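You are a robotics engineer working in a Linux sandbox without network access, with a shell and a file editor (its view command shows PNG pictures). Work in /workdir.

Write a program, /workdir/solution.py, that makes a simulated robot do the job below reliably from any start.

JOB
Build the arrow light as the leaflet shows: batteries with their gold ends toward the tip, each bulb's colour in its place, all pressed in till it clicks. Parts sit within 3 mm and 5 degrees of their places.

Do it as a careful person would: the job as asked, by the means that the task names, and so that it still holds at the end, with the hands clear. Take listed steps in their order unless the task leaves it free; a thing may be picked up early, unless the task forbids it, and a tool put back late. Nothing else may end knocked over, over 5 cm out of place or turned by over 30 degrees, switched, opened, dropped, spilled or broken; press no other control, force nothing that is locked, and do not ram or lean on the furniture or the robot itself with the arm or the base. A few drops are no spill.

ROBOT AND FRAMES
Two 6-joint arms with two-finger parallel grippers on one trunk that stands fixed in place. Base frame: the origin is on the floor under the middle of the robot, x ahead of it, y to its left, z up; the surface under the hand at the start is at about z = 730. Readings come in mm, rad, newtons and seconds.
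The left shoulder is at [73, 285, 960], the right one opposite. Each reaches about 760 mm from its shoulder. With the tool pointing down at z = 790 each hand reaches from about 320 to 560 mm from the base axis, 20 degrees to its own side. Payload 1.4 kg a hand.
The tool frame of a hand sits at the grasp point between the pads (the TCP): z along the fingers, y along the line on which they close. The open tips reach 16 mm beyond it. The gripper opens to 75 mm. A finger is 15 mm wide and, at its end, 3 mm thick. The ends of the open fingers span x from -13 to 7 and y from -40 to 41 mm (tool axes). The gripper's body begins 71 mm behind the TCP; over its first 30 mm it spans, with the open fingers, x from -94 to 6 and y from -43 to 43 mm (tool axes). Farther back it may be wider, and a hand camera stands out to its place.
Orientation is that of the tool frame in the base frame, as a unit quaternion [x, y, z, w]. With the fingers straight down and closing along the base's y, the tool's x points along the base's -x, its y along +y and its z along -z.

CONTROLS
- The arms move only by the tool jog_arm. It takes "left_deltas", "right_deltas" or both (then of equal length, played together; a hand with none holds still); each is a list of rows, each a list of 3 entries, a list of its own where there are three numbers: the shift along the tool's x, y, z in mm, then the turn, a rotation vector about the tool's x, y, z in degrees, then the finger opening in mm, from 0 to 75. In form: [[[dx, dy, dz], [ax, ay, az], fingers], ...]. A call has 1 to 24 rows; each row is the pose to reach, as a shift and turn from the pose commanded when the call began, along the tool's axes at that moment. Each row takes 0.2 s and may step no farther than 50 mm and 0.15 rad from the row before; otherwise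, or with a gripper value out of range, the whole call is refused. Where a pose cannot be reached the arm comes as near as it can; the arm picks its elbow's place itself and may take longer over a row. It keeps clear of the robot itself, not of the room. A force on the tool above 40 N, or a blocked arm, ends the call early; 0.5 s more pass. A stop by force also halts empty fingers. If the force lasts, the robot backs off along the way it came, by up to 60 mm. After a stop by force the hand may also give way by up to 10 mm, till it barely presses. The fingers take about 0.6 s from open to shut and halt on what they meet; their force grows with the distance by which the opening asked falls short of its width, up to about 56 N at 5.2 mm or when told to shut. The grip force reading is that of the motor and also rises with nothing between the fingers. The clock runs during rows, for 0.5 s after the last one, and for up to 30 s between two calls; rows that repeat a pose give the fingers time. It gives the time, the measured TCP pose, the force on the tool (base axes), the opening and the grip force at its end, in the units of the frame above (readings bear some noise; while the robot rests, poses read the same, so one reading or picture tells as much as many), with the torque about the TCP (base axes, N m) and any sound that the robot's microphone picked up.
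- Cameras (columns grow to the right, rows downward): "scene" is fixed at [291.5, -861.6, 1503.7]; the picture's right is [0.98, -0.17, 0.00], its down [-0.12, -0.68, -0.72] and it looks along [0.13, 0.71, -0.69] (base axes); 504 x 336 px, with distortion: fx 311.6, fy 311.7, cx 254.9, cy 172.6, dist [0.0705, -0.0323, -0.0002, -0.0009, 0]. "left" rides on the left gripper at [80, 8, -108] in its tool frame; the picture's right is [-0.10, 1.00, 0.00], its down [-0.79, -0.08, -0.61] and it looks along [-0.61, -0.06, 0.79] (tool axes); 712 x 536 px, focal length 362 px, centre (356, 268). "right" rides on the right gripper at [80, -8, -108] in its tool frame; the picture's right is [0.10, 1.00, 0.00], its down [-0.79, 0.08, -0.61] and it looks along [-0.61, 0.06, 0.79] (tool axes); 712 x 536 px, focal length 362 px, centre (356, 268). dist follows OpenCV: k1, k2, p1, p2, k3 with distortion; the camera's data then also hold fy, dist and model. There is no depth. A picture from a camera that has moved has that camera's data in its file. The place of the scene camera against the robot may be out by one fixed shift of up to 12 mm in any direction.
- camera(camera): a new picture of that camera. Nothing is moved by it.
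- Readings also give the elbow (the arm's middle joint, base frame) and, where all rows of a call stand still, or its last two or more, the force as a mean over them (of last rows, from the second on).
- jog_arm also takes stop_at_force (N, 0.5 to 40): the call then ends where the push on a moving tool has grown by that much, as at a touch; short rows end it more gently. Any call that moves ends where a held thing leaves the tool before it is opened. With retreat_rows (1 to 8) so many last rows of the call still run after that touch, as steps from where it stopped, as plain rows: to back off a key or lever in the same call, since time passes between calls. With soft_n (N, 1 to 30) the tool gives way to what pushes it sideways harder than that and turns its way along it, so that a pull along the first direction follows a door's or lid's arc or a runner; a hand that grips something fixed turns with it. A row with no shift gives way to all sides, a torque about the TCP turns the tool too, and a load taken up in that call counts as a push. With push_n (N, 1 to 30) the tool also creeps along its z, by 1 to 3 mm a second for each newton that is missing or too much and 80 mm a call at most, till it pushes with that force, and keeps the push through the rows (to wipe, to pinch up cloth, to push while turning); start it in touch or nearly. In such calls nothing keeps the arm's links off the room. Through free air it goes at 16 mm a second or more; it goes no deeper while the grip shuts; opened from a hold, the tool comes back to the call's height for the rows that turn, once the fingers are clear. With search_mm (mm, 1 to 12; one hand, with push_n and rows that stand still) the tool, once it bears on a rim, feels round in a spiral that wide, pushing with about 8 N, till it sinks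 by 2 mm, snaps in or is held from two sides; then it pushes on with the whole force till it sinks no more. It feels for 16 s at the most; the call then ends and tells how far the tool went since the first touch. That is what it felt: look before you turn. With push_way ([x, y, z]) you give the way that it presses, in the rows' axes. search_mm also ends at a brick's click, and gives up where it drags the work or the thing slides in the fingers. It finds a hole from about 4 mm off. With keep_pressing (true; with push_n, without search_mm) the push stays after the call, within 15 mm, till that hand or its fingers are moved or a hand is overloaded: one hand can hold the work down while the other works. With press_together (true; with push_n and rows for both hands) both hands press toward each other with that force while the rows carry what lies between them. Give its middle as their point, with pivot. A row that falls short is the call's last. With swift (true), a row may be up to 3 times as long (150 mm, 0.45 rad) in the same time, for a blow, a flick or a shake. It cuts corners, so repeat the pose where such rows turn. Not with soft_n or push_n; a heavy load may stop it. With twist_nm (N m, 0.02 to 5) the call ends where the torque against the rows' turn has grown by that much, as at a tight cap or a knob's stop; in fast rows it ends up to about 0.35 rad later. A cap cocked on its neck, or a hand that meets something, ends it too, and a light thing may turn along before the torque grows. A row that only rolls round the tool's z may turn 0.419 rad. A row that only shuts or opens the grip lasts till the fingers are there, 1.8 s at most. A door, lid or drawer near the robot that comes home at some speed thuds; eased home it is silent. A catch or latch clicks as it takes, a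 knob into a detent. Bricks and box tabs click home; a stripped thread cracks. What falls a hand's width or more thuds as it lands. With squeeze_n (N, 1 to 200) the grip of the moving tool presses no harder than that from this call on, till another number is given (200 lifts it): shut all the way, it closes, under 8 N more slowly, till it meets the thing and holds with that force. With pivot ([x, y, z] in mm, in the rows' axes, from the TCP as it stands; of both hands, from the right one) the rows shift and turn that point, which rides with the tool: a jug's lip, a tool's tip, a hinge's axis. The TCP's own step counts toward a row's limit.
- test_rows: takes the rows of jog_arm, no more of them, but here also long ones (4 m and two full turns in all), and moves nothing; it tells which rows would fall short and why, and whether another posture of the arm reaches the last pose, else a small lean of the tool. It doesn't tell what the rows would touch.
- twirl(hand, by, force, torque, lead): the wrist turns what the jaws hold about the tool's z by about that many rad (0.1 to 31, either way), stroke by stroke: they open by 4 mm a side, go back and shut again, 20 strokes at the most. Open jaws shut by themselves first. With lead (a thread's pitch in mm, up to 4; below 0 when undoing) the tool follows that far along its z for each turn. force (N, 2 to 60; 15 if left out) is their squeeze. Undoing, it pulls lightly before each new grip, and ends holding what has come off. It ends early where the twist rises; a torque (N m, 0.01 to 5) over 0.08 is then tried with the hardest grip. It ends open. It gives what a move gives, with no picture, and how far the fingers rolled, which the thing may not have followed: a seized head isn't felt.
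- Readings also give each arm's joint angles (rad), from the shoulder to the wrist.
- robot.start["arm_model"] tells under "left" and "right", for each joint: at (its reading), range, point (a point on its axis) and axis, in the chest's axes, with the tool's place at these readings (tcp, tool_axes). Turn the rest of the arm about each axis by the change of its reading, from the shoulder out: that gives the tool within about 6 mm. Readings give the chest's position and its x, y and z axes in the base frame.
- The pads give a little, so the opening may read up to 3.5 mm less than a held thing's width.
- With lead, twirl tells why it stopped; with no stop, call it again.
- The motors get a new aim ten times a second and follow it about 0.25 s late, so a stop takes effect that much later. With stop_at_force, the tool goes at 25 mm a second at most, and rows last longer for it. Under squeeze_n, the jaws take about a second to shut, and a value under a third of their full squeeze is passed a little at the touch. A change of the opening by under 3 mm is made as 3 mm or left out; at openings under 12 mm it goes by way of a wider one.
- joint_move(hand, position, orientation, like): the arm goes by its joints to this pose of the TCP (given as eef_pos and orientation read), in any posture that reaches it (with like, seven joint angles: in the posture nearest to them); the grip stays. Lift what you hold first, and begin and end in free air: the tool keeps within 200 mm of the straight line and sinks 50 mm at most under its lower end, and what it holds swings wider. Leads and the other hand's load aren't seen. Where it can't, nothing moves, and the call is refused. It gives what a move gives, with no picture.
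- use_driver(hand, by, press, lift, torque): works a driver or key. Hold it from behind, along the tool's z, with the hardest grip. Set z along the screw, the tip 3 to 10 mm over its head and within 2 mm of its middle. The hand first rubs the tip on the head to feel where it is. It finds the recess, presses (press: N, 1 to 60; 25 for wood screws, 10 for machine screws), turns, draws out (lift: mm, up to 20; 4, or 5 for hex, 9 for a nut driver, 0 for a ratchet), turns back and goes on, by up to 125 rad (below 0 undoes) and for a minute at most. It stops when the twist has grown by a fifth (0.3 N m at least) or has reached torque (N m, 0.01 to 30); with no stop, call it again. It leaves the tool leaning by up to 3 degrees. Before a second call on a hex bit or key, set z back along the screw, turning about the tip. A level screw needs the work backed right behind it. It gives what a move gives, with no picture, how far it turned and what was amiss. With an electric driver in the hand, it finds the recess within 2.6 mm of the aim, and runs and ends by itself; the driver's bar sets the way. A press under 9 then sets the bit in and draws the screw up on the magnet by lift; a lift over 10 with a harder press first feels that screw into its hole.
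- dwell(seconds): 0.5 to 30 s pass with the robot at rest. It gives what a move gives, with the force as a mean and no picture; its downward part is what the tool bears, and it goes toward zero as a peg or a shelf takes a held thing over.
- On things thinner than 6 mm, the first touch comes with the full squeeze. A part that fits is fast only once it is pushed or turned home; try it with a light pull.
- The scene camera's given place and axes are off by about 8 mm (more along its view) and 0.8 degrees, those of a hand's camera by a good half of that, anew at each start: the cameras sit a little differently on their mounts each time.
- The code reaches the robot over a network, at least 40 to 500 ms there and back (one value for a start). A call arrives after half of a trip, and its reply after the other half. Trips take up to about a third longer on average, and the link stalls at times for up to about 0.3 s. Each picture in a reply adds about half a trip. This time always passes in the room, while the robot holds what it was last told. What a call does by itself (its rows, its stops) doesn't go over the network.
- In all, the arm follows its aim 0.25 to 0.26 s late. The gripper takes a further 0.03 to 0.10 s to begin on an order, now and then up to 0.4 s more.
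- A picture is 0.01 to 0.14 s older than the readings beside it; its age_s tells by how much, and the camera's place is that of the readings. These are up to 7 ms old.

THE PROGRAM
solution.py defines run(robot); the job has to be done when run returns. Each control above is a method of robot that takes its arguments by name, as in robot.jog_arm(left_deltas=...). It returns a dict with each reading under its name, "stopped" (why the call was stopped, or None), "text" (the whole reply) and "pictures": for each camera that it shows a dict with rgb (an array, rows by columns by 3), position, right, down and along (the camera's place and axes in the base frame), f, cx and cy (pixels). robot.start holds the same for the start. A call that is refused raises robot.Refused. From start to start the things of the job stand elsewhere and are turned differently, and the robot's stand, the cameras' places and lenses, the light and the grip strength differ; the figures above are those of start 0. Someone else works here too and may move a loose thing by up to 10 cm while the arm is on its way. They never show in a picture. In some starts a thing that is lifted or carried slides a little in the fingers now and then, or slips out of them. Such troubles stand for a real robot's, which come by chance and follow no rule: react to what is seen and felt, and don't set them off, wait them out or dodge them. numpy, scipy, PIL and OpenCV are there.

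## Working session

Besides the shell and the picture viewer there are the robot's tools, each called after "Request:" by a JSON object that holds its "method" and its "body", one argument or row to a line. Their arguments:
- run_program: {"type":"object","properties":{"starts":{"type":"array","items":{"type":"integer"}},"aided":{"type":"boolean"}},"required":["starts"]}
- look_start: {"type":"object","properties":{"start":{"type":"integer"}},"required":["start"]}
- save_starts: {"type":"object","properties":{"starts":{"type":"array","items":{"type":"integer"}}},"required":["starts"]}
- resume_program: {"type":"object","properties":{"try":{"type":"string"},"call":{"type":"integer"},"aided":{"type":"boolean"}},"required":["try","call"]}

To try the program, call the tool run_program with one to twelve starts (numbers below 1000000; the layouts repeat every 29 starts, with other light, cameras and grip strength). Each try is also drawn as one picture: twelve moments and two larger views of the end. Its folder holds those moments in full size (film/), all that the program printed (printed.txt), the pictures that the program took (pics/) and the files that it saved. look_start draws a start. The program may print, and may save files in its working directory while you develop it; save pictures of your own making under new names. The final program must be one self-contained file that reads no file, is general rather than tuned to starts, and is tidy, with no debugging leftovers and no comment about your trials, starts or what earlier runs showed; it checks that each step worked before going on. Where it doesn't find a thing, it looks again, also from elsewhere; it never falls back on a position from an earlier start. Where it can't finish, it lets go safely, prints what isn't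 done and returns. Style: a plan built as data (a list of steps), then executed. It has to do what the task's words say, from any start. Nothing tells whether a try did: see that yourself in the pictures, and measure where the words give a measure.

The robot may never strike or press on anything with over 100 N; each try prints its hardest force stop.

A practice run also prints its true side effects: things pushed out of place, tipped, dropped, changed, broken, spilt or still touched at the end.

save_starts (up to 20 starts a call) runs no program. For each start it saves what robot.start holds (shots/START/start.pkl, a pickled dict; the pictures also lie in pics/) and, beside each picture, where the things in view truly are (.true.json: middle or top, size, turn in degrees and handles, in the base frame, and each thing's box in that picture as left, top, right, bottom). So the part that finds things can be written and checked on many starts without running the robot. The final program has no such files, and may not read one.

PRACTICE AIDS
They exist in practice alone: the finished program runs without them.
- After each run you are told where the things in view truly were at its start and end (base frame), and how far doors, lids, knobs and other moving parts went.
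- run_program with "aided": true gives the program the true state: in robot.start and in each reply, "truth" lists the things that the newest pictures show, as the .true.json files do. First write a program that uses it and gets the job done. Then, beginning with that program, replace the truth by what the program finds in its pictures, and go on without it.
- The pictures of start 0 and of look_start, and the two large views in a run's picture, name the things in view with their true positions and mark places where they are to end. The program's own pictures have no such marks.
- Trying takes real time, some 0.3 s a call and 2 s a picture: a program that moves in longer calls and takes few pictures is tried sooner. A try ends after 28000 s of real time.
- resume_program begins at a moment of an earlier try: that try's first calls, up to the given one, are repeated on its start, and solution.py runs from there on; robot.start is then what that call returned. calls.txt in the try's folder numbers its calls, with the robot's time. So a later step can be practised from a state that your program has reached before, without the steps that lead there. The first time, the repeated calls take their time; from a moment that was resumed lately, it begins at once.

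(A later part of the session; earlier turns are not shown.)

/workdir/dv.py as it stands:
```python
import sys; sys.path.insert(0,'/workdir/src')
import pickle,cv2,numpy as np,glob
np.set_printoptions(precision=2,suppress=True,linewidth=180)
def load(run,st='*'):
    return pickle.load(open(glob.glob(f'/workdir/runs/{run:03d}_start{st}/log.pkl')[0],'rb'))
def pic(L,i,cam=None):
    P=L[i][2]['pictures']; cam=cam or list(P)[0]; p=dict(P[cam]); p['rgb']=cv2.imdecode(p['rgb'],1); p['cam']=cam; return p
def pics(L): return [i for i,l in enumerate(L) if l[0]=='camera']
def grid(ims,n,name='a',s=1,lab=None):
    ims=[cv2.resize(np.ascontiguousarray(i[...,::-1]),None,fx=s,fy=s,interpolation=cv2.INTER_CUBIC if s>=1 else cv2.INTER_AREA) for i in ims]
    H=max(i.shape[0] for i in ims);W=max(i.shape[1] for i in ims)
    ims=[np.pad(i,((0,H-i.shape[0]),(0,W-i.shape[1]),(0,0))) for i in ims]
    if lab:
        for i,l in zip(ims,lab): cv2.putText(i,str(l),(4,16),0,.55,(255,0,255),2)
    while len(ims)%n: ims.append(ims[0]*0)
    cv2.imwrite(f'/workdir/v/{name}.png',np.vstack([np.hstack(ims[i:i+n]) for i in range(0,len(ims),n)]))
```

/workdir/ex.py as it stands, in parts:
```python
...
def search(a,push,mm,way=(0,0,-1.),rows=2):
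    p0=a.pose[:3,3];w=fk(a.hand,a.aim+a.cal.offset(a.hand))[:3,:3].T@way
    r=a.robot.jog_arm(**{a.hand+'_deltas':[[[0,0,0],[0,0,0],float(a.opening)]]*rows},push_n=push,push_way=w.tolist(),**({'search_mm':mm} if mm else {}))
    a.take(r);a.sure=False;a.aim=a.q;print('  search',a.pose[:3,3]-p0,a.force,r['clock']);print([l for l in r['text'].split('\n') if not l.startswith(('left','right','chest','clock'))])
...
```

```bash
cd /workdir; sed -n 1,370p src/job.py
```

```text
# ---------------------------------------------------------------- the plan

Step = namedtuple('Step', 'name kind seat')
Step.__doc__ = """One thing to do. seat is the part's pose in the case once it is pressed in."""


def bulb(colour, where, u, v):
    return Step(f'{colour} bulb {where}', colour, pose(p=(u, v, 59.5)))


PLAN = [
    Step('case', 'case', None),
    Step('battery at the tail', 'battery', pose(ry(90), (*CRADLES[0], 21))),
    Step('battery in the middle', 'battery', pose(ry(90), (*CRADLES[1], 21))),
    Step('face', 'face', pose(p=(0, 0, CASE_RIM))),
    Step('knob', 'knob', pose(p=(*SHAFT, 48))),
    Step('plaque', 'plaque', pose(p=(-64.5, 0, 45))),
    bulb('red', 'at the tail', -114.5, -33),
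    bulb('red', 'at the neck', -14.5, 33),
    bulb('red', 'on the wing', 49.5, -52),
    bulb('yellow', 'right of the plaque', -64.5, -33),
    bulb('yellow', 'left of the plaque', -64.5, 33),
    bulb('yellow', 'at the tip', 105.5, 0),
    bulb('blue', 'at the tail', -114.5, 33),
    bulb('blue', 'at the neck', -14.5, -33),
    bulb('blue', 'on the wing', 49.5, 52)]

Fitting = namedtuple('Fitting', 'hands hover entry rest tip span top straddle')
Fitting.__doc__ = """How a kind of part goes in. hover, entry and rest are heights over its seat: for a last look, where it meets
its place, and where it lies till pressed. It meets its place tip below its middle and up to span beside it.
The fingers press on it top above its middle, straddle apart."""
FITTINGS = {
    'battery': Fitting(('right', 'left'), 50, 14, 6, 0, 25, 5.7, 8),
    'face': Fitting(('left',), 40, 8, 0, 0, 100, None, None),
    'knob': Fitting(('left', 'right'), 38, 10.5, 1, 10, 0, 10, 8),
    'plaque': Fitting(('right', 'left'), 35, 8, 1, 7, 35, 7, 12),
    **{kind: Fitting(('right', 'left'), 37, 15, 1, 32.5, 0, 13.3, 12) for kind in COLOUR_CHANNEL}}
WEIGHTS = {'case': 7.4, 'face': 2.6}
CARRY_HEIGHTS = {'case': 92, 'face': 78}
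USUAL_GRIPS = {'battery': pose(ry(-90), (PAD_MIDDLE, 0, 10)), 'knob': pose(ry(180), (PAD_MIDDLE, 0, 9)),
               'plaque': pose(ry(180), (PAD_MIDDLE, 0, 10)), **{kind: pose(ry(217), (PAD_MIDDLE, 0, 7)) for kind in COLOUR_CHANNEL}}
SURROUNDINGS = np.vstack([ring(r, 0, 12) for r in (4, 25, 48, 85)])
SURROUNDINGS_WEIGHT = np.repeat([9, 9, 3, .3], 12)
FINGERTIPS, FLEX = np.array([1., 0, 15.5]), .27
ROUNDS = {  # where each hand looks first: place, distance and turn of the hand
    'left': [(400, 430, 400, -30), (520, 330, 330, 60), (560, 120, 400, -60), (450, 0, 380, 0)],
    'right': [(380, -480, 400, 30), (500, -300, 330, 90), (640, -250, 400, 0), (480, -280, 330, -90), (540, -60, 400, 60), (380, -100, 400, 0)]}
Held = namedtuple('Held', 'part hold G')


def pressings(step, C):
    """The tool's poses, with their costs, from which the fingertips press the step's part into the case at C."""
    fitting = FITTINGS[step.kind]
    yaw, lean = combinations(range(0, 360, 180 if step.kind == 'battery' else 15), (0, -10, 10, 20))
    top = (C @ step.seat)[:3, 3] + (fitting.rest + fitting.top) * UP
    return pinned(C[:3, :3] @ down(yaw, lean), FINGERTIPS, top), (lean / 10) ** 2


def arrow(C, steps):
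    """The case at C with the steps' parts in it, as (blocks, pose)."""
    closed = any(step.kind == 'face' for step in steps)
    return [((CLOSED if closed else LARGE['case'][0]).blocks, C)] + [
        (SHAPES[step.kind].blocks, C @ step.seat) for step in steps if step.kind in LYING]


def working_poses():
    """For all putting in and pressing: the hand, the tool's poses in the case's frame, and their costs."""
    home, found = pose(p=(400, 0, TABLE)), []
    for i, step in enumerate(PLAN):
        if step.kind in LYING:
            ground, fitting = Ground(arrow(home, PLAN[:i])), FITTINGS[step.kind]
            G, flips = USUAL_GRIPS[step.kind], (0, 180) if step.kind in ('battery', 'plaque') else (0,)
            inserts = [placings(step.kind, raised(home @ step.seat, fitting.rest), pose(rz(flip) @ G[:3, :3], G[:3, 3])) for flip in flips]
            for (tools, cost), opening in ((map(np.concatenate, zip(*inserts)), HOLDS[step.kind][0].width + 7),
                                           (pressings(step, home), fitting.straddle)):
                room = np.array([ground.room(X) for X in apply(tools, hand_points(opening))])
                cost = np.where(room < 0, np.inf, cost + 6 / np.maximum(room, 1))
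                good = np.flatnonzero(cost < cost.min() + 3)
                good = good[::len(good) // 30 + 1]
                found.append((fitting.hands[0], inv(home) @ tools[good], cost[good] - cost.min()))
    return found


# ---------------------------------------------------------------- doing the job

class Job:
    """Knows where everything is, and works through the steps."""

    def __init__(self, robot):
        self.sight = Sight()
        self.cal = self.sight.cal
        self.arms = {hand: Arm(robot, hand, self.cal) for hand in SIDE}
        self.arm, self.held, self.face_board, self.bare = self.arms['right'], None, None, None
        self.loose, self.placed, self.clicked = [], [], []
        self.working_poses = working_poses()

    # ------------------------------------------------------------ knowing where things are

    @property
    def case(self):
        return self.cal.thing('case')

    def furniture(self, case=True):
        things = arrow(self.case, self.placed) if case and 'case' in self.cal.height else []
        things += [(LARGE['board'][0].blocks, self.cal.thing('board'))] if 'board' in self.cal.height else []
        return things + ([] if self.face_board is None else [(FACE_BOARD, self.face_board)])

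    def ground(self, without=None, case=True):
        return Ground(self.furniture(case) + [(SHAPES[part.kind].blocks, part.T) for part in self.loose if part is not without])

    def use(self, hand):
        """Gives that arm, with the other one out of the way."""
        if self.arm.hand != hand:
            self.arm.travel(REST[self.arm.hand])
            self.arm = self.arms[hand]
            self.arm.sure = False
        return self.arm

    def look(self):
        """Takes a picture, and follows the case and the bulb board in it."""
        view = self.sight.view(self.arm.hand, self.arm.picture())
        rest, behind_face = view.without(self.fitted()), self.held is not None and self.held.part.kind == 'face'
        if behind_face:
            rest.mask &= cv2.dilate(view.colour('teal').astype(np.uint8), np.ones((5, 5), np.uint8)) == 0
        elif self.held:
            rest = rest.without([(self.blocks(self.held.part.kind), view.tool @ self.held.G)])
        for name in ('case', 'board'):
            self.sight.track(rest, name, 35 if behind_face else 70)
        self.sight.aim(view)
        return view

    def fitted(self):
        return arrow(self.case, self.placed)[1:] if self.placed else []

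    @staticmethod
    def blocks(kind):
        return (LARGE['case'][0] if kind == 'case' else SHAPES[kind]).blocks

    def look_at(self, target, distance, **how):
        self.arm.travel(self.arm.viewpoint(target, distance, **how))
        return self.look()

    def sweep(self, hands):
        """Views of the table from all the places that the hands can look from."""
        for (distance, spin), hand in itertools.product(((330, 0), (260, 60), (280, -60)), hands):
            for x, y in [(330, 60), (520, 60), (660, 200), (500, 260), (330, 260), (230, 350), (380, 480), (560, 480)]:
                try:
                    self.use(hand)
                    yield self.look_at((x, y * SIDE[hand], TABLE), distance, spin=spin * SIDE[hand])
                except Failed:
                    continue

    def note_parts(self, view, around=None):
        """Brings the list of loose parts up to date from the view, or its part round a place; gives those that it shows."""
        def wanted(X, radius=110):
            return around is None or np.linalg.norm((X - around)[:2]) < radius

        def in_full_view(part):
            return view.distance(part.place) < 340 and view.free(view.sees(part.place + ring(20, 0, 6))).all()

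        view = view.without(self.fitted())
        found = find_parts(view, {step.kind for step in PLAN[1:] if step not in self.placed}, Ground(self.furniture()), wanted)
        gone = [old for old in self.loose if any(old.overlaps(new) and in_full_view(new) for new in found)
                or (around is not None and wanted(old.place, 85) and in_full_view(old))]
        self.loose = distinct(found + [old for old in self.loose if old not in gone])
        return [part for part in found if part in self.loose]

    def survey(self):
        """Looks over the table with both hands, which also calibrates them."""
        views = []
        for hand, names in (('left', ('face', 'case')), ('right', ('board', 'case'))):
            arm, shots = self.use(hand), []
            for x, y, distance, spin in ROUNDS[hand]:
                arm.travel(arm.viewpoint((x, y, TABLE), distance, spin))
                shots.append(arm.picture())
            views += self.sight.survey(hand, shots, names)
        if 'face' in self.cal.height:
            self.face_board = raised(self.cal.thing('face'), TABLE - self.cal.height['face'])
        self.bare = bare_table(views)
        for view in views:
            self.note_parts(view)

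    def find_case(self):
        """Looks at the case, wherever it is now."""
        if 'case' in self.cal.height:
            for distance, spin in ((290, None), (380, 45), (380, -45)):
                if 'case' in self.look_at(self.case[:3, 3] + 30 * UP, distance, spin=spin).found:
                    return
        if not any('case' in view.found for view in self.sweep([self.arm.hand] if self.held else ['right', 'left'])):
            raise Lost('the case is not to be seen')

    def find(self, kind):
        """A loose part of that kind, just seen from close by."""
        hands = FITTINGS[kind].hands
        views = self.sweep(hands)
        while True:
            known = [part for part in self.loose if part.kind == kind]
            if known:
                part = min(known, key=lambda p: (p.snags, -p.score))
                away = {hand: np.linalg.norm(part.place[:2] - [60, 300 * SIDE[hand]]) for hand in hands}
                self.use(hands[0] if away[hands[0]] < 560 else min(hands, key=away.get))
                if part := self.inspect(part):
                    return part
            elif view := next(views, None):
                self.note_parts(view)
            else:
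                raise Lost(f'no {kind} is to be seen')

    def inspect(self, part):
        """The part as seen from close by, or None if it is not there."""
        self.loose.remove(part)
        unlike = None
        for distance in (320, 380) if part.kind == 'face' else (215, 260):
            view = self.look_at(part.place, distance, unlike=unlike)
            same = [new for new in self.note_parts(view, part.place) if new.kind == part.kind]
            if same:
                new = min(same, key=lambda p: np.linalg.norm(p.place - part.place))
                new.snags = part.snags
                return new
            unlike = unit(part.place - view.camera[:3, 3])
        return None

    # ------------------------------------------------------------ taking, carrying and letting go

    def close_on(self, part, grasp):
        """Goes down on the part from above, grips it and checks the grip."""
        arm, hold = self.arm, grasp.hold
        dip = max(0, TABLE + 1 - lowest(grasp.tool, hold.opening))
        arm.reach(backed(raised(grasp.tool, dip), 24), 8)
        arm.reach(raised(grasp.tool, dip), 5)
        if self.height_over(grasp.tool) > 6.5 + dip:
            raise Failed(f'the fingers did not get down round the {part.kind}')
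        if dip > .5:
            arm.move(raised(grasp.tool, -1.5), 3)
        arm.grip(0)
        self.held = Held(part, hold, pinched(part.kind, hold, inv(arm.pose) @ part.T))
        self.check_grip()
        G = self.held.G
        arm.bear([apply(G, block) for block in self.blocks(part.kind)], WEIGHTS.get(part.kind, 0), apply(G, (-12, 0, 0)))
        self.loose = [other for other in self.loose if other is not part]
        arm.move(raised(grasp.tool, 45), 6)

    def gripping(self):
        width = self.held.hold.width
        return max(width - 5, 1.2) < self.arm.width < width + 4

    def check_grip(self):
        if not self.gripping():
            raise Failed(f'the {self.held.part.kind} is not in the fingers')

    def feel(self, view):
        """Measures in the view how the part sits in the fingers."""
        self.check_grip()
        part, hold, G = self.held
        view = view.from_tool(self.cal.mount(view.hand), self.arm.width)
        self.held = Held(part, hold, in_hand(view, part.kind, G))

    def let_go(self):
        arm = self.arm
        arm.grip(min(max(arm.width + 8, 12), 75))
        arm.bear()
        self.held = None
        arm.move(raised(arm.pose, 38), 7)

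    def way_for(self, arm, kind, P, Q, G):
        """The tool's poses on a way along which the arm can carry a large thing from P to Q, or None."""
        for way in carry_ways(P, Q, TABLE + CARRY_HEIGHTS[kind]):
            if reaches_along(arm, np.concatenate([way, [Q]]) @ inv(G)):
                return way @ inv(G)
        return None

    def bring(self, tool):
        """Takes what the hand holds to that pose of the tool."""
        arm, (part, _, G) = self.arm, self.held
        if part.kind in WEIGHTS and np.linalg.norm((arm.pose @ G - tool @ G)[:2, 3]) > 15:
            way = self.way_for(arm, part.kind, arm.pose @ G, tool @ G, G)
            if way is None:
                raise Failed(f'no way to carry the {part.kind}')
            arm.move(way[0], 8)
            if trouble := arm.follow(list(arm.joints(way))):
                raise Failed(trouble)
            arm.move(tool, 8)
            arm.sync(arm.aim)
        elif np.linalg.norm(gap(arm.pose, tool) * [50, 50, 50, 1, 1, .5]) < 25 and arm.sure:
            arm.move(tool, 8)
        else:
            arm.travel(tool)
        self.check_grip()

    def put_down(self, tool):
        """Lowers what the hand holds onto the table, and lets go."""
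        self.arm.reach(raised(tool, 10), 7)
        self.arm.move(tool, 3)
        self.let_go()

    def recover(self):
        """After a failure: lets go safely of what is held, and takes the hand up."""
        arm = self.arm
        try:
            if not arm.sure:
                arm.ease()
            if self.held and self.gripping():
                arm.move(raised(arm.pose, 25), 6)
                self.set_aside()
            elif self.held:
                self.drop_it()
            elif arm.pose[2, 3] < CLEAR:
                arm.move(raised(arm.pose, 35), 7)
        except Failed:
            if self.held:
                self.drop_it()

    def drop_it(self):
        """Opens the hand, low over the table if something is in it, and notes where the part should be."""
        arm, (part, _, G) = self.arm, self.held
        place = arm.pose @ G
        try:
            if arm.width > 1.2 and place[2, 3] > TABLE + 35:
                arm.push(3)
                arm.ease()
            self.let_go()
        except Failed:
            self.held = None
        if part.kind != 'case' and part not in self.loose:
            self.loose.append(Part(part.kind, raised(place, TABLE + 15 - place[2, 3]), 1000, part.snags))

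    # ------------------------------------------------------------ the case

    def awkwardness(self, C):
        """How hard the arms would find the work with the case at each of the poses C."""
        total = np.zeros(len(C))
        for hand, tools, cost in self.working_poses:
            still = np.isfinite(total)
            total[still] += (strain(self.arms[hand], C[still, None] @ tools, 40) + cost).min(1)
        return total

    def face_grasp(self, face, C):
        """The best grasp with which the left hand can put the face on the case at C, or None."""
        arm, ground, seat = self.arms['left'], Ground([(SHAPES['face'].blocks, face.T)]), C @ PLAN[3].seat
        options = [cheapest(((cost, Grasp(hold, tool, cost)) for cost, tool in
                             feasible(arm, ground, tools, costs + strain(arm, seat @ inv(face.T) @ tools, 45), hold.opening, 50, 0)
                             if self.way_for(arm, 'face', face.T, seat, inv(tool) @ face.T) is not None), 3)
                   for hold, tools, costs in grasps(HOLDS['face'], face.T)]
        best = cheapest(filter(None, options))

    def free_places(self, xs, yaws):
        """The poses at which the case would stand free, and the room round it at each."""
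        x, y, yaw = combinations(xs, range(-100, 161, 20), yaws)
        ground, places = self.ground(case=False), pose(rz(yaw), np.c_[x, y, np.full(len(x), TABLE)])
        feet = apply(places, CASE_FOOT)
        room = np.array([ground.room(X) for X in feet])
        free = (feet[..., 0].min(1) > STAND_FRONT) & (feet[..., 0].max(1) < LEAFLET) & (room >= 9)
        return places[free], room[free]

    def place_case(self):
        """Stands the case where both arms can do all the work on it."""
        for _ in range(5):
            self.find_case()
            faces = [part for part in self.loose if part.kind == 'face']
            face = max(faces, key=lambda part: part.score) if faces else self.find('face')
            places, room = self.free_places(range(280, 421, 15), range(0, 360, 12))
            rating = self.awkwardness(places) + 30 / room + 2 * (1 - places[:, :3, 0] @ self.case[:3, 0])
            best = next((i for i in np.argsort(rating)[:60] if np.isfinite(rating[i]) and self.face_grasp(face, places[i])), None)
            if self.awkwardness(self.case[None])[0] < (np.inf if best is None else rating[best] + 5) and self.face_grasp(face, self.case):
                return
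            if best is None:
                raise Failed('no room for the case')
            self.move_case(places[best])
        raise Failed('the case does not stay in place')
```

```bash
cd /workdir; sed -n 371,703p src/job.py
```

```text
    def move_case(self, goal):
        """Carries the case to goal, or as far toward it as one grasp allows."""
        C, ground = self.case, self.ground()
        holds = sorted(((cost, arm, Grasp(hold, tool, cost)) for arm in self.arms.values() for hold, tools, costs in grasps(HOLDS['case'], C)
                        for cost, tool in itertools.islice(feasible(arm, ground, tools, costs, hold.opening, 90), 60)), key=lambda h: h[0])
        stops = sorted(self.free_places(range(300, 501, 25), range(0, 360, 20))[0], key=lambda Q: np.linalg.norm(apply(Q - goal, CASE_FOOT)))
        for Q in [goal] + stops[:150]:
            for _, arm, grasp in holds:
                G = inv(grasp.tool) @ C
                if strain(arm, Q @ inv(G), 90) < 2 and self.way_for(arm, 'case', C, Q, G) is not None:
                    self.use(arm.hand).opening = grasp.hold.opening
                    arm.travel(raised(grasp.tool, 55))
                    if 'case' not in self.look().found or np.linalg.norm((self.case - C)[:3, 3]) > 15:
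                        return
                    self.close_on(Part('case', self.case), grasp._replace(tool=self.case @ inv(G)))
                    self.bring(raised(Q @ inv(self.held.G), 30))
                    self.put_down(raised(Q @ inv(self.held.G), -3))
                    return self.cal.place('case', Q, 5, 8)
        raise Failed('no way to move the case')

    # ------------------------------------------------------------ the small parts

    def placing(self, arm, ground, step, G):
        """The best (cost, pose) of the tool for putting in the step's part when it is held as G, or None."""
        fitting = FITTINGS[step.kind]
        tools, cost = placings(step.kind, raised(self.case @ step.seat, fitting.rest), G)
        if step.kind == 'face':
            return cost[0], tools[0]
        if self.held:
            cost = cost + .5 * np.abs(arm.joints(tools) - arm.q).max(1)
        return cheapest(feasible(arm, ground, tools, cost, HOLDS[step.kind][0].width + 7, fitting.hover, 0), 12)

    def direct_grasp(self, arm, ground, step, P, among=12):
        """The best grasp on a part at P with which it can go straight into its place, or None."""
        options = []
        for hold, tools, costs in grasps(HOLDS[step.kind], P):
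            fit = suits(step.kind, inv(tools) @ P)
            for cost, tool in itertools.islice(feasible(arm, ground, tools[fit], costs[fit], hold.opening, 45), among):
                if onward := self.placing(arm, ground, step, pinched(step.kind, hold, inv(tool) @ P)):
                    options.append((cost + onward[0], Grasp(hold, tool, cost + onward[0])))
        return options and cheapest(options, len(options))[1] or None

    def any_grasp(self, arm, part, others=True):
        """The best grasp with which the part can be moved, or None; without others, as if no other part were loose."""
        things = self.furniture() + [(SHAPES[other.kind].blocks, other.T) for other in self.loose if others and other is not part]
        ground = Ground(things + [(STEM_BLOCKS, part.T)] * int(part.kind in GLOBES and part.T[2, 2] < .8))
        for least in (1.5, 0):
            options = [(best[0], Grasp(hold, best[1], best[0]))
                       for hold, tools, costs in grasps(HOLDS[part.kind] + SPARE_HOLDS[part.kind], part.T)
                       if (best := cheapest(feasible(arm, ground, tools, costs + toppling(part.kind, inv(tools) @ part.T),
                                                     hold.opening, 35, least, hold.width), 60))]
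            if options:
                return cheapest(options)[1]
        return None

    def choose_grasp(self, step, part):
        """The grasp for the part, and whether it takes the part straight to the step's place, if there is a step."""
        if part.kind == 'face':
            return self.face_grasp(part, self.case), True
        sure_of_it = part.flat or part.kind not in COLOUR_CHANNEL or part.snags
        grasp = self.direct_grasp(self.arm, self.ground(without=part), step, part.T) if step and sure_of_it else None
        return (grasp, True) if grasp else (self.any_grasp(self.arm, part), False)

    def neighbour_in_the_way(self, part):
        """A loose part that keeps the hand from this one and can itself be taken, seen from close by."""
        if grasp := part.kind != 'face' and self.any_grasp(self.arm, part, others=False):
            hand = apply(raised(grasp.tool, max(0, TABLE + 1.01 - lowest(grasp.tool, grasp.hold.opening))), hand_points(grasp.hold.opening))
            for other in sorted(self.loose, key=lambda p: np.linalg.norm(p.place - part.place))[1:6]:
                in_the_way = other.kind != 'face' and Ground([(SHAPES[other.kind].blocks, other.T)]).room(hand) < 3
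                if in_the_way and self.any_grasp(self.arm, other) and (other := self.inspect(other)):
                    return other
        raise Failed(f'no way to take the {part.kind}')

    def pick_up(self, step, part):
        """Picks the part up, or first what is in its way; tells whether the hand holds it so that it can go in."""
        arm = self.arm
        for _ in range(4):
            grasp, direct = self.choose_grasp(step, part)
            if grasp is None:
                step, part = None, self.neighbour_in_the_way(part)
                continue
            arm.opening = grasp.hold.opening
            arm.travel(backed(grasp.tool, 45))
            view, before = self.look(), part.T
            if not refit(view.without(self.fitted()), part, Ground(self.furniture())):
                raise Failed(f'the {part.kind} is not where it was')
            tool = followed(grasp, before, part)
            if np.linalg.norm(gap(grasp.tool, tool) * [50, 50, 50, 1, 1, 1]) < 16 and arm.margin(tool) > .03:
                self.close_on(part, grasp._replace(tool=tool))
                self.feel(self.look())
                return direct
        raise Failed(f'no way to take the {part.kind}')

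    def set_aside(self, step=None):
        """Lays the part down in the open, if possible so that the next grasp takes it to the step's place."""
        arm, (part, hold, G) = self.arm, self.held
        if part.kind in WEIGHTS:
            self.bring(raised(part.T @ inv(G), 30))
            self.put_down(part.T @ inv(G))
            self.loose += [part] if part.kind == 'face' else []
            return
        ground, opening = self.ground(), hold.width + 8
        x, y, yaw = combinations(range(250, 431, 30), SIDE[arm.hand] * np.arange(130, 491, 40), range(0, 360, 20))
        spots = pose(rz(yaw), np.c_[x, y, np.full(len(x), TABLE)])
        crowding = (ground.heights(apply(spots, SURROUNDINGS))[-1] > TABLE) @ SURROUNDINGS_WEIGHT
        usual = (spots @ LYING[part.kind]) @ inv(USUAL_GRIPS[part.kind])
        bare = self.bare[tuple(np.round((np.c_[x, y] - GRID[0, 0]) / 5).astype(int).T)]
        cost = crowding + np.minimum(strain(arm, usual, 45), 6) + np.abs(x - 330) / 100 + np.abs(np.abs(y) - 300) / 200
        cost += np.maximum(80 - bare, 0) ** 2 / 200
        options, (tools, tilted) = [], layings(part.kind, G, opening)
        for i in np.argsort(cost)[:700]:
            P = spots[i] @ LYING[part.kind]
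            if best := cheapest(feasible(arm, ground, spots[i] @ tools, tilted, opening, 45, 0), 3):
                onward = step and step.kind == part.kind and self.direct_grasp(arm, ground, step, P, 3)
                options.append((cost[i] + best[0] + (onward.cost if onward else 30), best[1], P))
                if len(options) > 60 or sum(option[0] < 30 for option in options) > 8:
                    break
        if not options:
            raise Failed(f'nowhere to lay the {part.kind}')
        _, tool, P = cheapest(options, len(options))
        arm.travel(raised(tool, 35))
        self.feel(self.look())
        self.put_down(grounded(pinned(tool[:3, :3], self.held.G[:3, 3], P[:3, 3]), part.kind, self.held.G, opening))
        self.loose.append(Part(part.kind, P, 1000, part.snags))

    def fetch(self, step):
        """Ends with a part for the step in the hand, held so that it can go in."""
        for _ in range(5):
            part = self.find(step.kind)
            try:
                if self.pick_up(step, part):
                    return
            except Failed:
                part.snags += 1
                raise
            self.set_aside(step)
        raise Failed(f'the {step.kind} does not lie right')

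    def look_past_face(self, tool):
        """Looks at the case from beside that pose of the tool, since the face hides it from there."""
        across = unit(turn(tool[:3, :3], self.held.G[:3, 3] * [0, 1, 0]) * [1, 1, 0])
        for beside in pose(p=np.outer((95, 65, -60), across) + 25 * UP) @ tool:
            if np.isfinite(strain(self.arm, beside)) and self.way_for(self.arm, 'face', self.arm.pose @ self.held.G, beside @ self.held.G, self.held.G) is not None:
                self.bring(beside)
                if 'case' in self.look().found:
                    return
        self.find_case()

    def line_up(self, step):
        """Hovers over the part's place till case and part are seen as expected; gives the tool's pose at rest."""
        fitting, last = FITTINGS[step.kind], None
        for looks in range(6):
            best = self.placing(self.arm, self.ground(), step, self.held.G)
            if best is None:
                raise Failed(f'the {step.kind} cannot go in as it is held')
            tool = best[1]
            if last is not None and np.linalg.norm(gap(last, tool) * [40, 40, 40, 1, 1, 1]) < 8:
                return tool
            if step.kind == 'face' and looks == 0:
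                self.look_past_face(raised(tool, fitting.hover))
                continue
            last = tool
            self.bring(raised(tool, fitting.hover - fitting.rest))
            view = self.look()
            self.feel(view)
            if 'case' not in view.found and step.kind != 'face':
                self.find_case()
                last = None
        raise Failed(f'the {step.kind} does not line up')

    def height_over(self, tool):
        """How far the hand is above that pose, allowing for the arm's give."""
        return self.arm.pose[2, 3] - tool[2, 3] + FLEX * max(self.arm.force[2], 0)

    def lower(self, step, tool, search):
        """Lowers the part lightly toward its rest, feeling round on a rim if told to search; gives the height that is left."""
        arm, depth = self.arm, FITTINGS[step.kind].entry - FITTINGS[step.kind].rest
        arm.descend(tool, depth + 6, depth - 7)
        if self.height_over(tool) < depth - 3:
            arm.move(raised(tool, -2), 4)
        if search and self.height_over(tool) > depth / 2:
            arm.push(9, search_mm=5)
            arm.ease()
        self.cal.loosen('case', .3, 1)
        return self.height_over(tool)

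    def miss(self, step):
        """Looks how the held part is off its place at rest: the shift of its tip, and its turn as a vector in degrees."""
        fitting, view = FITTINGS[step.kind], self.look()
        self.feel(view)
        camera = self.case @ inv(view.found['case']) if 'case' in view.found else view.camera
        P, rest = camera @ inv(self.cal.mount(view.hand)) @ self.held.G, raised(self.case @ step.seat, fitting.rest)
        tip = apply(P, -fitting.tip * UP)
        shift, sight = tip - apply(rest, -fitting.tip * UP), unit(tip - camera[:3, 3])
        if not fitting.span:  # a narrow part's distance is known better from the rim that it stands on
            shift[:2] += sight[:2] * np.clip((fitting.entry - fitting.rest - shift[2]) / sight[2], -2.5, 2.5)
        swing = onto(rest[:3, 2], P[:3, 2]) if step.kind in ROUND else P[:3, :3] @ rest[:3, :3].T
        return shift, Rot.from_matrix(swing).as_rotvec(degrees=True)

    def put_in(self, step):
        """Puts the held part in its place and lets go. Where it lands on a rim, a look shows which way to correct."""
        arm, fitting, tool = self.arm, FITTINGS[step.kind], self.line_up(step)
        depth, clicks = fitting.entry - fitting.rest, arm.clicks
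        for k in range(1, 19):
            aim, search = arm.joints(tool), k % 6 == 0
            felt = self.lower(step, tool, search)
            shift, swing = self.miss(step)
            aside, tilt = np.linalg.norm(shift[:2]), np.linalg.norm(swing[:2])
            height = (felt + shift[2]) / 2 + .8 * fitting.span * np.radians(tilt)
            if arm.clicks > clicks or (height < .6 * depth and aside < 6 and tilt < 12):
                self.placed.append(step)
                self.clicked += [step] * (arm.clicks > clicks)
                self.sight.close(step.kind == 'face' or self.sight.closed)
                arm.ease()
                return self.let_go()
            if search or aside > 6 or tilt > 6:
                arm.move(raised(arm.pose, 22), 5)
                tool = self.line_up(step)
            else:
                tool, tip = arm.at(aim), apply(self.held.G, -fitting.tip * UP)
                spiral = .3 * np.sqrt(k - 1) * rz(137.5 * k)[:2, 0]
                level = (self.case @ step.seat)[2, 3] + fitting.rest - fitting.tip
                tool = pinned(rz(-swing[2]) @ tool[:3, :3], tip, [*(apply(tool, tip)[:2] - shift[:2] + spiral), level])
        arm.move(raised(arm.pose, 22), 5)
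        self.held.part.snags += 1
        raise Failed(f'the {step.kind} does not go in')

    def shows(self, view, step):
        """Whether the view shows the step's part in its place."""
        if step.kind == 'face':
            return 'case' in view.found
        others = [(SHAPES[other.kind].blocks, self.case @ other.seat) for other in self.placed
                  if other is not step and other.kind in COLOUR_CHANNEL]
        rest = 0 if step in self.clicked else FITTINGS[step.kind].rest
        return is_at(view.without(others), step.kind, raised(self.case @ step.seat, rest))

    def confirm(self, step):
        """Makes sure, from up to three places, that the step's part is in its place."""
        for distance, spin in ((200, None), (230, 60), (230, -60)):
            if self.shows(self.look_at((self.case @ step.seat)[:3, 3], distance + 90 * (step.kind == 'face'), spin=spin), step):
                return
        self.disown(step)
        raise Failed(f'the {step.name} is not in its place')

    def disown(self, step):
        """Counts the step's part as loose again."""
        self.placed.remove(step)
        self.clicked = [other for other in self.clicked if other is not step]
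        self.sight.close(PLAN[3] in self.placed)
        self.loose.append(Part(step.kind, raised(self.case @ step.seat, 8), 1000))

    def press_home(self, step, hard):
        """Presses on the part, harder and harder, till it clicks."""
        fitting = FITTINGS[step.kind]
        arm, seen = self.use(fitting.hands[0]), False
        arm.opening = fitting.straddle
        for _ in range(3):
            C, ground = self.case, Ground(arrow(self.case, [other for other in self.placed if other is not step]))
            tools, cost = pressings(step, C)
            best = cheapest(feasible(arm, ground, tools, cost + .5 * np.abs(arm.joints(tools) - arm.q).max(1), arm.opening, 30, 0))
            if best is None:
                raise Failed(f'no way to press the {step.kind}')
            arm.travel(raised(best[1], 30))
            view = self.look()
            if 'case' not in view.found:
                self.find_case()
            elif seen := np.linalg.norm((self.case - C)[:3, 3]) < 10:
                break
        if not seen:
            raise Failed('the case is not to be seen')
        tool, clicks = self.case @ inv(C) @ best[1], arm.clicks
        if not self.shows(view, step):
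            self.confirm(step)
            arm.travel(raised(tool, 30))
        arm.reach(raised(tool, 9), 5)
        arm.move(raised(tool, 1), 3)
        for force in (6, 11, 16, 20, 24, 27, 30) + (33, 36, 39, 43) * hard:
            if arm.press(tool, FINGERTIPS, force) or arm.clicks > clicks or not -7 < self.height_over(tool) < 6 + force / 5:
                break
        self.clicked += [step] * (arm.clicks > clicks)
        arm.ease()
        arm.move(raised(arm.pose, 30), 7)
        self.cal.loosen('case', .3, 1)

    # ------------------------------------------------------------ the steps

    def attempt(self, step):
        if step.kind == 'case':
            if not self.sight.white:
                self.survey()
            return self.place_case()
        if step not in self.placed:
            self.fetch(step)
            self.put_in(step)
        for hard in (False, True, True):
            if step.kind == 'face' or step in self.clicked:
                break
            self.press_home(step, hard)
        self.confirm(step)
        if step.kind != 'face' and step not in self.clicked:
            self.disown(step)
            raise Failed(f'the {step.name} does not click')

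    def do(self, step):
        """Tries the step till it has worked; tells whether it has."""
        patience = 10
        while patience > 0:
            try:
                self.attempt(step)
                return True
            except Failed as trouble:
                print(f'{step.name}: {trouble}')
                patience -= 5 if isinstance(trouble, Lost) else 1
                self.recover()
        return False

    def finish(self):
        """Takes both hands away."""
        for arm in (self.arm, self.arms['left' if self.arm.hand == 'right' else 'right']):
            try:
                arm.sure = False
                arm.travel(REST[arm.hand])
            except Failed as trouble:
                print(f'The {arm.hand} hand did not get clear: {trouble}')


def run(robot):
    job = Job(robot)
    done = list(itertools.takewhile(job.do, PLAN))
    job.finish()
    left = [step.name for step in PLAN[len(done):]]
    print('Not done: ' + ', '.join(left) if left else 'The arrow light is built.')
```

```bash
cd /workdir; cat tr.sh; ./tr.sh 031 23 630 720 | cut -c1-220
```

```text
#!/bin/bash
# run start from to [filter]
awk -v a=$3 -v b=$4 '$1+0>=a && $1+0<=b && $1 ~ /^[0-9]+$/' runs/$(printf %03d $1)_start$2/trace.txt | grep -v -E "${5:-XXXX}" | sed -E "s/\['attempt.*, ('[^']*', '[^']*')\]/\1/; s/the commanded pose.*//; s/  +/ /g" | cut -c1-175awk: fatal: cannot open file `runs/025_start23/trace.txt' for reading: No such file or directory
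```

```bash
cd /workdir; ./tr.sh 031 21 60 200 | cut -c1-240; cat an.py
```

```text
exec(open('solution.py').read())
import sys,glob,json
from dv import grid
def folder(run,st): return glob.glob(f'/workdir/runs/{run:03d}_start{st}')[0]
import functools
@functools.cache
def logs(run,st): return pickle.load(open(folder(run,st)+'/log.pkl','rb'))
def getview(run,st,d):
    f=picfile(run,st,d['n']);p=json.load(open(f[:-3]+'json'));p['rgb']=cv2.imread(f)[...,::-1]
    v=View(p,d['white']);v.hand,v.q,v.camera,v.tool=d['hand'],d['q'],d['camera'],d['tool'];v.mask=finger_mask(v,d['mount'],d['width'],4);v.found={};v.d=d;return v
def viewat(run,st,n): return getview(run,st,[d for d in logs(run,st)[1] if d['n']==n][0])
def u8(v): return np.clip(v.im,0,255).astype(np.uint8)
def crop(v,X,half=28,size=300,*shapes):
    c=v.sees(X);s=size/2/(half*v.f/apply(inv(v.camera),X)[2]);M=np.array([[s,0,size/2-s*c[0]],[0,s,size/2-s*c[1]]])
    im=cv2.warpAffine(u8(v),M,(size,size),flags=cv2.INTER_CUBIC)
    for shape,T in shapes:
        for p in v.sees(apply(T,shape.samples(v,inv(v.camera)@T)[0])): cv2.circle(im,tuple(np.round(M@[*p,1]).astype(int).tolist()),1,(0,255,0),-1)
    return im
def over(v,*shapes):
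    im=u8(v).copy()
    for shape,T in shapes:
        for p in v.sees(apply(T,shape.samples(v,inv(v.camera)@T)[0])): cv2.circle(im,tuple(np.round(p).astype(int).tolist()),1,(0,255,0),-1)
    return im
def calls(run,st,a,b,h):
    for n,name,k,r in logs(run,st)[0]:
        if a<=n<=b and h+'_eef_pos' in r: print(n,name,len(k.get(h+'_deltas',[])),r['clock'],ft(pose(Rot.from_quat(r[h+'_orientation']).as_matrix(),r[h+'_eef_pos'])),'F',r[h+'_ft_force'],'w',r[h+'_gripper_width'],r['stopped'] or '',r.get('heard') or '')
def state(run,st,i): return restore(folder(run,st)+f'/c{i}.pkl',None)
def picfile(run,st,n):
    F=sorted((f for f in glob.glob(folder(run,st)+'/pics/*.png') if '/000_' not in f),key=lambda f:int(f.split('/')[-1].split('_')[0]));N=[l[0] for l in logs(run,st)[0] if l[1]=='camera']
    return F[N.index(n)+max(0,len(F)-len(N))]awk: fatal: cannot open file `runs/025_start21/trace.txt' for reading: No such file or directory
```

```bash
cd /workdir; ./tr.sh 31 23 625 720 | cut -c1-200
```

```text
 625 1074 look r ['board', 'case'] (339.6,62.2,132.4) err[-2.4 0.2 0. ] dyaw0.4
 625 1074 close_on right yellow [ 443.8 -124.8 754.6] ax[-0.34, -0.87, 0.37] flat=False s34 err[-2.1 -1. 2.3] tool [ 443.1 -126.6 760.6] lean0 roll0 yaw69 cost 1.0 hold (0, 0,
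 627 1077 reach [-1.7 -0. 0.1] F0.1
 628 1079 reach [1.2 0.2 1.1] F0.7
 628 1079 height_over 1.3 F[-0.2 -0.1 0.7]
 630 1083 close_on width 24.5 G [-1.4 0. 6.9] z[0.93, 0.0, -0.37] x[0.37, -0.0, 0.93]
 631 1083 look r ['board', 'case'] (339.6,62.3,132.4) err[-2.4 0.3 0. ] dyaw0.4
 631 1083 feel w24.5 [-0.7 -0.2 7.3] z[0.93, -0.01, -0.36] x[0.36, -0.01, 0.93] err[-1.4 -0.7 1.8]
 631 1083 set_aside 
 634 1089 look r ['board'] 
 634 1089 feel w24.5 [-0.6 -0.2 6.8] z[0.93, -0.01, -0.37] x[0.37, 0.03, 0.93] err[-0.8 -1.7 1.6]
 635 1091 reach [-1.8 -0.3 -0.3] F1.5
 638 1096 set_aside yellow [ 280. -290. 742.9] ax[-0.17, -0.95, 0.26] flat=False s1000
 641 1100 look r ['board', 'case'] (339.7,62.4,132.4) err[-2.3 0.4 0. ] dyaw0.4
 641 1100 inspect yellow [ 277.4 -287.2 743.6] ax[-0.17, -0.95, 0.26] flat=True s39 err[-1.1 -0.6 0.3]
 645 1109 look r ['board'] 
 645 1109 close_on right yellow [ 277.6 -287.9 743.6] ax[-0.16, -0.95, 0.26] flat=True s39 err[-0.9 -1.4 0.2] tool [ 277.4 -288.9 749.8] lean-28 roll0 yaw-100 cost 3.1 hold (0
 646 1111 reach [ 0.2 0.1 -0.4] F1.2
 647 1113 reach [-0.7 0.1 0.3] F0.8
 647 1113 height_over 0.5 F[-0.4 -0.2 0.8]
 649 1117 close_on width 24.2 G [-2.2 0. 6.1] z[-0.73, -0.0, -0.68] x[-0.68, 0.0, 0.73]
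 650 1117 look r ['board'] 
 650 1117 feel w24.2 [-1.1 0.2 5.7] z[-0.73, -0.02, -0.69] x[-0.69, -0.01, 0.73] err[-1.5 -1.5 1. ]
 654 1127 look r ['case'] (339.7,62.4,132.4) err[-2.3 0.4 0. ] dyaw0.4
 654 1127 feel w24.2 [-0.2 -0.1 4.1] z[-0.72, -0.02, -0.7] x[-0.7, 0.01, 0.72] err[-2.2 0.3 -0.3]
 654 1127 lower [356.5 -9.4 793.2] lean46 roll-1 yaw43
 655 1130 height_over 4.5 F[0.4 0.4 1.3]
 656 1132 height_over 1.4 F[-2. -1.3 6.7]
 656 1132 lower h1.4 off[0.7 0.4] F[-2. -1.3 6.7] search False
 657 1132 look r ['case'] (339.6,62.4,132.3) err[-2.4 0.4 0. ] dyaw0.3
 657 1132 feel w24.2 [-0.2 -0.1 4.1] z[-0.72, -0.02, -0.7] x[-0.7, 0.01, 0.72] err[-1.8 0.4 -0.2]
 657 1132 miss [-1. -0.7 0.3] turn [ 0.3 -0.1 0. ]
 660 1137 press_home hard False
 663 1143 look r ['board', 'case'] (340.3,61.6,132.4) err[-1.7 -0.4 0. ] dyaw0.4
 663 1143 shows True err[-0.6 -0.3 -1.5]
 664 1146 reach [ 0.3 1.1 -1.2] F1.4
 666 1148 height_over 1.7 F[ 0.6 -0.2 5.5]
 667 1149 height_over 1.9 F[-0.7 1.2 10.5]
 668 1150 height_over 2.2 F[ 0.6 -1. 16.1]
 669 1152 height_over 1.6 F[ 0.6 -0.2 20.5]
 670 1153 height_over 0.8 F[-0.9 -0.3 23.9]
 671 1154 height_over -1.6 F[-0.9 0.5 27.4]
 672 1155 height_over -2.9 F[-0.8 -0.4 31.6]
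 674 1158 press_home clicked False
 674 1158 press_home hard True
 677 1160 look r ['board', 'case'] (340.1,61.6,132.5) err[-1.9 -0.4 0. ] dyaw0.5
 677 1160 shows True err[-1.7 -0.3 -1.5]
 679 1164 reach [-1.1 1. 0.9] F0.9
 681 1166 height_over 0.2 F[1.1 0.4 6.7]
 682 1168 height_over 0.8 F[ 0.9 -0.2 13.6]
 683 1169 height_over -0.3 F[ 0.3 -0.4 14.7]
 684 1170 height_over -0.3 F[ 0.8 -0.6 19.4]
 685 1171 height_over -1.0 F[ 0.4 -0.5 24.9]
 686 1172 height_over -0.7 F[ 0.8 -1.2 29.3]
 687 1174 height_over -4.2 F[ 0.7 -0.4 32.2]
 688 1175 height_over -4.6 F[ 0. -0.1 34.9]
 689 1176 # STOP stopped in row 3 (right hand): the arm was blocked (hand on something outside); 
 691 1179 press_home clicked False
 691 1179 press_home hard True
 694 1180 look r ['board', 'case'] (340.2,61.4,132.5) err[-1.8 -0.6 0. ] dyaw0.5
 694 1180 shows True err[-1.6 -0.5 -1.5]
 696 1184 reach [-0.2 0.2 1. ] F-0.8
 698 1187 height_over 0.1 F[-1.1 -0.4 5.3]
 699 1188 height_over 0.4 F[-0.4 -1.1 12.1]
 700 1189 height_over 0.0 F[-0.6 0.7 16.4]
 701 1190 height_over -0.2 F[ 0.6 -0.4 22.7]
 702 1191 height_over -0.9 F[ 0.5 -0.4 25.7]
 703 1192 height_over -2.0 F[ 0. -0.1 28.7]
 704 1194 height_over -4.9 F[ 0.3 0. 30.5]
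 705 1195 height_over -4.7 F[ 0.1 -1.3 35. ]
 706 1196 # STOP stopped in row 3 (right hand): the arm was blocked (hand on something outside); 
 708 1199 press_home clicked False
 711 1201 look r ['case'] (339.9,61.7,132.4) err[-2.1 -0.3 0. ] dyaw0.4
 711 1201 shows True err[-2. -0.1 -1.5]
 711 1201 disown yellow bulb left of the plaque
 711 1201 FAILED the yellow bulb left of the plaque does not click ['attempt:2264']
 711 1201 recover held False width 12.2
 714 1203 look r ['case'] (339.7,61.7,132.4) err[-2.3 -0.3 0. ] dyaw0.4
 714 1203 inspect yellow [358.5 -8. 790. ] ax[-0.0, 0.0, 1.0] flat=True s37 err[-2.5 0. -1. ]
 717 1209 look r ['case'] (339.9,62.1,132.4) err[-2.1 0.1 0. ] dyaw0.4
 717 1209 FAILED the yellow is not where it was 'fetch:2093', 'pick_up:2048'
 717 1209 recover held False width 38.2
 720 1214 look r ['case'] (340.1,61.9,132.4) err[-1.9 -0.1 0. ] dyaw0.4
 720 1214 inspect yellow [630. -53.9 742.6] ax[0.88, 0.39, 0.26] flat=True s26 err[ 0.1 0.6 -0.8]
```

```bash
cd /workdir; ./tr.sh 31 21 40 170 | cut -c1-240
```

```text
 40 77 survey {'face': '(569.7,313.0,-86.3)', 'case': '(480.8,10.0,-173.0)', 'board': '(557.9,-345.4,-90.0)'}
 40 77 find_case 
 43 105 look r ['case'] (480.8,9.9,-173.0) err[-1.2 -0.1 0. ] dyaw-0.0
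 43 105 move_case (480.8,9.9,-173.0) -> (400.0,-40.0,120.0)
 50 120 look l ['case'] (480.9,10.0,-173.0) err[-1.1 -0. 0. ] dyaw-0.0
 50 120 close_on left case [480.9 10. 730. ] ax[-0.99, -0.12, -0.0] flat=False s0 err[-1.1 -0. 0. ] dyaw-0.0 tool [488.2 50.4 757.6] lean10 roll0 yaw7 cost 2.1 hold (-14.5, -3
 53 126 reach [-6.7 2.5 -6.2] F-0.3
 54 128 reach [0.8 0.6 0.4] F1.7
 54 128 height_over 0.9 F[-1.4 0.4 1.7]
 56 132 close_on width 31.2 G [ 17.8 -39.3 25.2] z[-0.17, 0.0, -0.98] x[0.98, -0.0, -0.17]
 61 143 reach [ 1. -1.2 0.8] F-10.3
 64 149 find_case 
 67 155 look l ['board', 'case'] (401.9,-42.3,119.7) err[-1.1 -0.3 0. ] dyaw-0.3
 67 155 ======== 1 battery at the tail cpu 33
 75 176 look r ['board'] 
 75 176 inspect battery [ 589.5 -340.6 745.6] ax[-0.15, 0.95, 0.29] flat=False s36 err[-0.5 -0.6 -4.4]
 78 182 look r ['board'] 
 78 182 close_on right battery [ 588.3 -340. 749.7] ax[-0.12, 0.96, 0.24] flat=False s36 err[-1.7 0. -0.3] tool [ 588.3 -340. 760.8] lean-10 roll0 yaw97 cost 5.3 hold (0, 0, 0
 81 188 reach [ 0.2 -0.4 7.5] F-0.1
 82 190 reach [-2.2 -1. 8.8] F4.7
 82 190 height_over 10.0 F[-6.4 -0.6 4.7]
 82 190 FAILED the fingers did not get down round the battery 'new:2358', 'close_on:1823'
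 82 190 recover held False width 27.0
 86 196 look r ['board'] 
 86 196 inspect battery [ 641. -388.5 745.3] ax[-0.14, 0.99, 0.0] flat=True s28 err[-1. -0.5 -0.7]
 89 202 look r ['board'] 
 89 202 close_on right battery [ 640. -388.4 745.9] ax[-0.13, 0.99, 0.0] flat=True s28 err[-2. -0.4 -0.1] tool [ 638.4 -383.5 755.8] lean-38 roll0 yaw107 cost 7.8 hold (0, 0, 
 92 207 reach [ 1.6 -1.9 -0.6] F-1.2
 93 209 reach [ 5. -0.7 20.1] F3.9
 93 209 height_over 21.1 F[-2. -0.4 3.9]
 93 209 FAILED the fingers did not get down round the battery 'new:2358', 'close_on:1823'
 93 209 recover held False width 27.0
 97 214 look r ['board'] 
 97 214 inspect battery [ 589.3 -340.7 748.4] ax[-0.15, 0.95, 0.28] flat=False s45 err[-0.7 -0.7 -1.6]
 100 220 look r ['board'] 
 100 220 close_on right battery [ 588.8 -341. 749.7] ax[-0.14, 0.94, 0.31] flat=False s45 err[-1.2 -1. -0.3] tool [ 587.7 -344.1 760.3] lean5 roll-8 yaw98 cost 6.9 hold (0, 0,
 101 222 reach [ 0.1 -1. 1.7] F-0.2
 103 226 reach [-0.4 -1.1 -0.5] F4.1
 103 226 height_over 0.7 F[-3.6 -0.8 4.1]
 104 228 FAILED the battery is not in the fingers 'close_on:1828', 'check_grip:1840'
 104 228 recover held True width 21.5
 104 228 drop_it 
 110 241 look r ['board'] 
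 110 241 inspect battery [ 640.1 -389.5 747. ] ax[-0.15, 0.98, 0.08] flat=False s36 err[-1.9 -1.5 1. ]
 114 253 look r ['board'] 
 114 253 close_on right battery [ 639.9 -388.1 746.4] ax[-0.13, 0.99, 0.07] flat=False s36 err[-2.1 -0.1 0.4] tool [ 637.6 -384.3 758.3] lean-28 roll-7 yaw98 cost 4.7 hold (0,
 117 258 reach [ 1.8 -0.4 0.5] F0.5
 120 263 reach [-2. -1.2 2.6] F2.7
 120 263 height_over 3.3 F[ 0.3 -0.4 2.7]
 122 268 close_on width 13.5 G [-4. -0. 14.5] z[-0.85, 0.0, -0.53] x[-0.53, 0.1, 0.84]
 123 268 look r ['board'] 
 123 268 feel w13.5 [-0.7 0. 13.7] z[-0.86, -0.0, -0.51] x[-0.51, 0.1, 0.86] err[-1.8 -0.5 2.3]
 123 268 set_aside 
 128 283 look r ['board'] 
 128 283 feel w13.5 [-1.2 0.1 14.9] z[-0.85, -0.0, -0.53] x[-0.53, 0.1, 0.84] err[-2.6 -0.3 0.7]
 131 288 reach [-1.3 1.5 -2.5] F-2.0
 134 294 set_aside battery [ 340. -290. 737.] ax[-0.17, -0.98, 0.0] flat=False s1000
 138 301 look r ['case'] (401.8,-42.1,119.7) err[-1.2 -0.1 0. ] dyaw-0.3
 138 301 inspect battery [ 338.9 -291.4 736.1] ax[-0.18, -0.98, 0.0] flat=True s40 err[-1.1 -0.4 -0.9]
 141 309 look r ['board'] 
 141 309 close_on right battery [ 338.2 -292.4 735.7] ax[-0.18, -0.98, 0.0] flat=True s40 err[-1.8 -1.4 -1.3] tool [ 338.5 -290.4 746.7] lean0 roll0 yaw-100 cost 1.8 hold (0, 
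 143 312 reach [0.6 1.5 0.3] F0.1
 144 314 reach [-2.5 1.7 1. ] F6.9
 144 314 height_over 2.9 F[-1. -0.9 6.9]
 146 319 close_on width 13.0 G [-3.2 0. 12.1] z[-1.0, 0.0, -0.01] x[-0.01, 0.0, 1.0]
 147 319 look r ['board'] 
 147 319 feel w13.0 [-1.7 0.1 11.3] z[-1.0, -0.01, -0.01] x[-0.01, 0.0, 1.0] err[-2.2 -1.3 -0.1]
 152 334 look r ['case'] (401.5,-42.1,119.7) err[-1.5 -0.1 0. ] dyaw-0.3
 152 334 feel w13.0 [-1.1 -0. 9.7] z[-1.0, -0.0, 0.03] x[0.03, 0.01, 1.0] err[-1.4 0.5 -0.1]
 152 334 lower [ 448.5 -124.5 766.7] lean2 roll-0 yaw120
 153 339 height_over 8.5 F[-1. 0.4 8.4]
 153 339 height_over 8.5 F[-1. 0.4 8.4]
 153 339 lower h8.5 off[-1.5 -0.1] F[-1. 0.4 8.4] search False
 154 339 look r ['case'] (401.7,-41.8,119.7) err[-1.3 0.2 0. ] dyaw-0.3
 154 339 feel w13.0 [-0.5 -0.1 8.8] z[-1.0, -0.01, 0.05] x[0.05, 0.01, 1.0] err[-1.1 -0.6 0.8]
 154 339 miss [-3.1 0.4 6.8] turn [-0.8 -0.4 -0. ]
 154 339 lower [ 451.3 -124.7 765.8] lean2 roll-0 yaw120
 155 342 height_over 8.9 F[-0.8 -0.7 7.5]
 155 342 height_over 8.9 F[-0.8 -0.7 7.5]
 155 342 lower h8.9 off[-0.9 0.1] F[-0.8 -0.7 7.5] search False
 156 342 look r ['case'] (402.1,-42.6,119.6) err[-0.9 -0.6 0. ] dyaw-0.4
 156 342 feel w13.0 [-0.4 -0. 8.8] z[-1.0, -0.0, 0.03] x[0.03, 0.01, 1.0] err[-1. -1.1 0.8]
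 156 342 miss [-0.2 1.8 6.8] turn [0. 0. 0.5]
 156 342 lower [ 451.3 -125.9 765.8] lean2 roll-0 yaw120
 157 346 height_over 2.2 F[0.1 0.6 3. ]
 158 347 height_over 2.3 F[-3.3 -1.5 3.6]
 158 347 lower h2.3 off[-0.7 1.2] F[-3.3 -1.5 3.6] search False
 159 347 look r ['case'] (402.0,-42.2,119.7) err[-1. -0.2 0. ] dyaw-0.3
 159 347 feel w13.0 [-0.6 -0.2 9.1] z[-1.0, -0.01, 0.03] x[0.03, 0.01, 1.0] err[-0.5 -0.4 0.3]
 159 347 miss [0.2 0.1 0.3] turn [-0.2 -0.1 -0.2]
 162 352 press_home hard False
 165 355 look r ['case'] (401.8,-42.1,119.7) err[-1.2 -0.1 0. ] dyaw-0.3
 165 355 shows True err[-1. -0.3 -6. ]
 166 358 reach [-0.2 -1.1 -0.3] F0.0
 168 361 height_over 3.0 F[ 0.1 -0.6 5.3]
 169 362 height_over -1.8 F[ 1.6 -0.5 8.5]
 170 363 # heard: snap
```

```bash
cd /workdir; cat > pf.py <<'E'
import sys,re,glob
for run in sys.argv[1:]:
  for d in sorted(glob.glob(f'runs/{int(run):03d}_start*')):
    L=open(d+'/trace.txt').read().split('\n');out=[];cur=None;name=''
    for l in L:
        if '========' in l: name=l.split('======== ')[1].split(' cpu')[0].split()[1][:3]+l.split('======== ')[1].split()[0]
        if 'press_home hard' in l: cur=[]
        elif cur is not None and 'height_over' in l:
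            m=re.search(r'height_over (\S+) F\[(.*)\]',l);cur.append((float(m[1]),float(m[2].split()[-1])))
        elif cur is not None and 'STOP' in l: cur.append((0,-1))
        elif cur is not None and 'press_home clicked' in l:
            ok='True' in l
            out.append(f"{name}:{'' if ok else 'NO'}{max([c[1] for c in cur],default=0):.0f}"+('' if ok else f'(h{[c[0] for c in cur if c[1]>0][-1:]})'));cur=None
    print(d[5:],' '.join(out))
E
python3 pf.py 27 28 29 30 31
```

```text
027_start0 bat1:NO22(h[-7.0]) bat1:23 bat2:4
027_start10 
027_start2 bat1:4 bat2:10 kno4:19 pla5:22 red6:NO31(h[1.4]) red6:20 red7:NO30(h[-1.2]) red7:0 red8:26 yel9:12 yel10:NO32(h[-0.9]) yel10:NO32(h[-1.6]) yel10:20 yel11:12 blu12:17 blu13:22 blu14:17
027_start7 Traceback (most recent call last):
  File "/workdir/pf.py", line 4, in <module>
    L=open(d+'/trace.txt').read().split('\n');out=[];cur=None;name=''
      ~~~~^^^^^^^^^^^^^^^^
FileNotFoundError: [Errno 2] No such file or directory: 'runs/028_start0/trace.txt'
```

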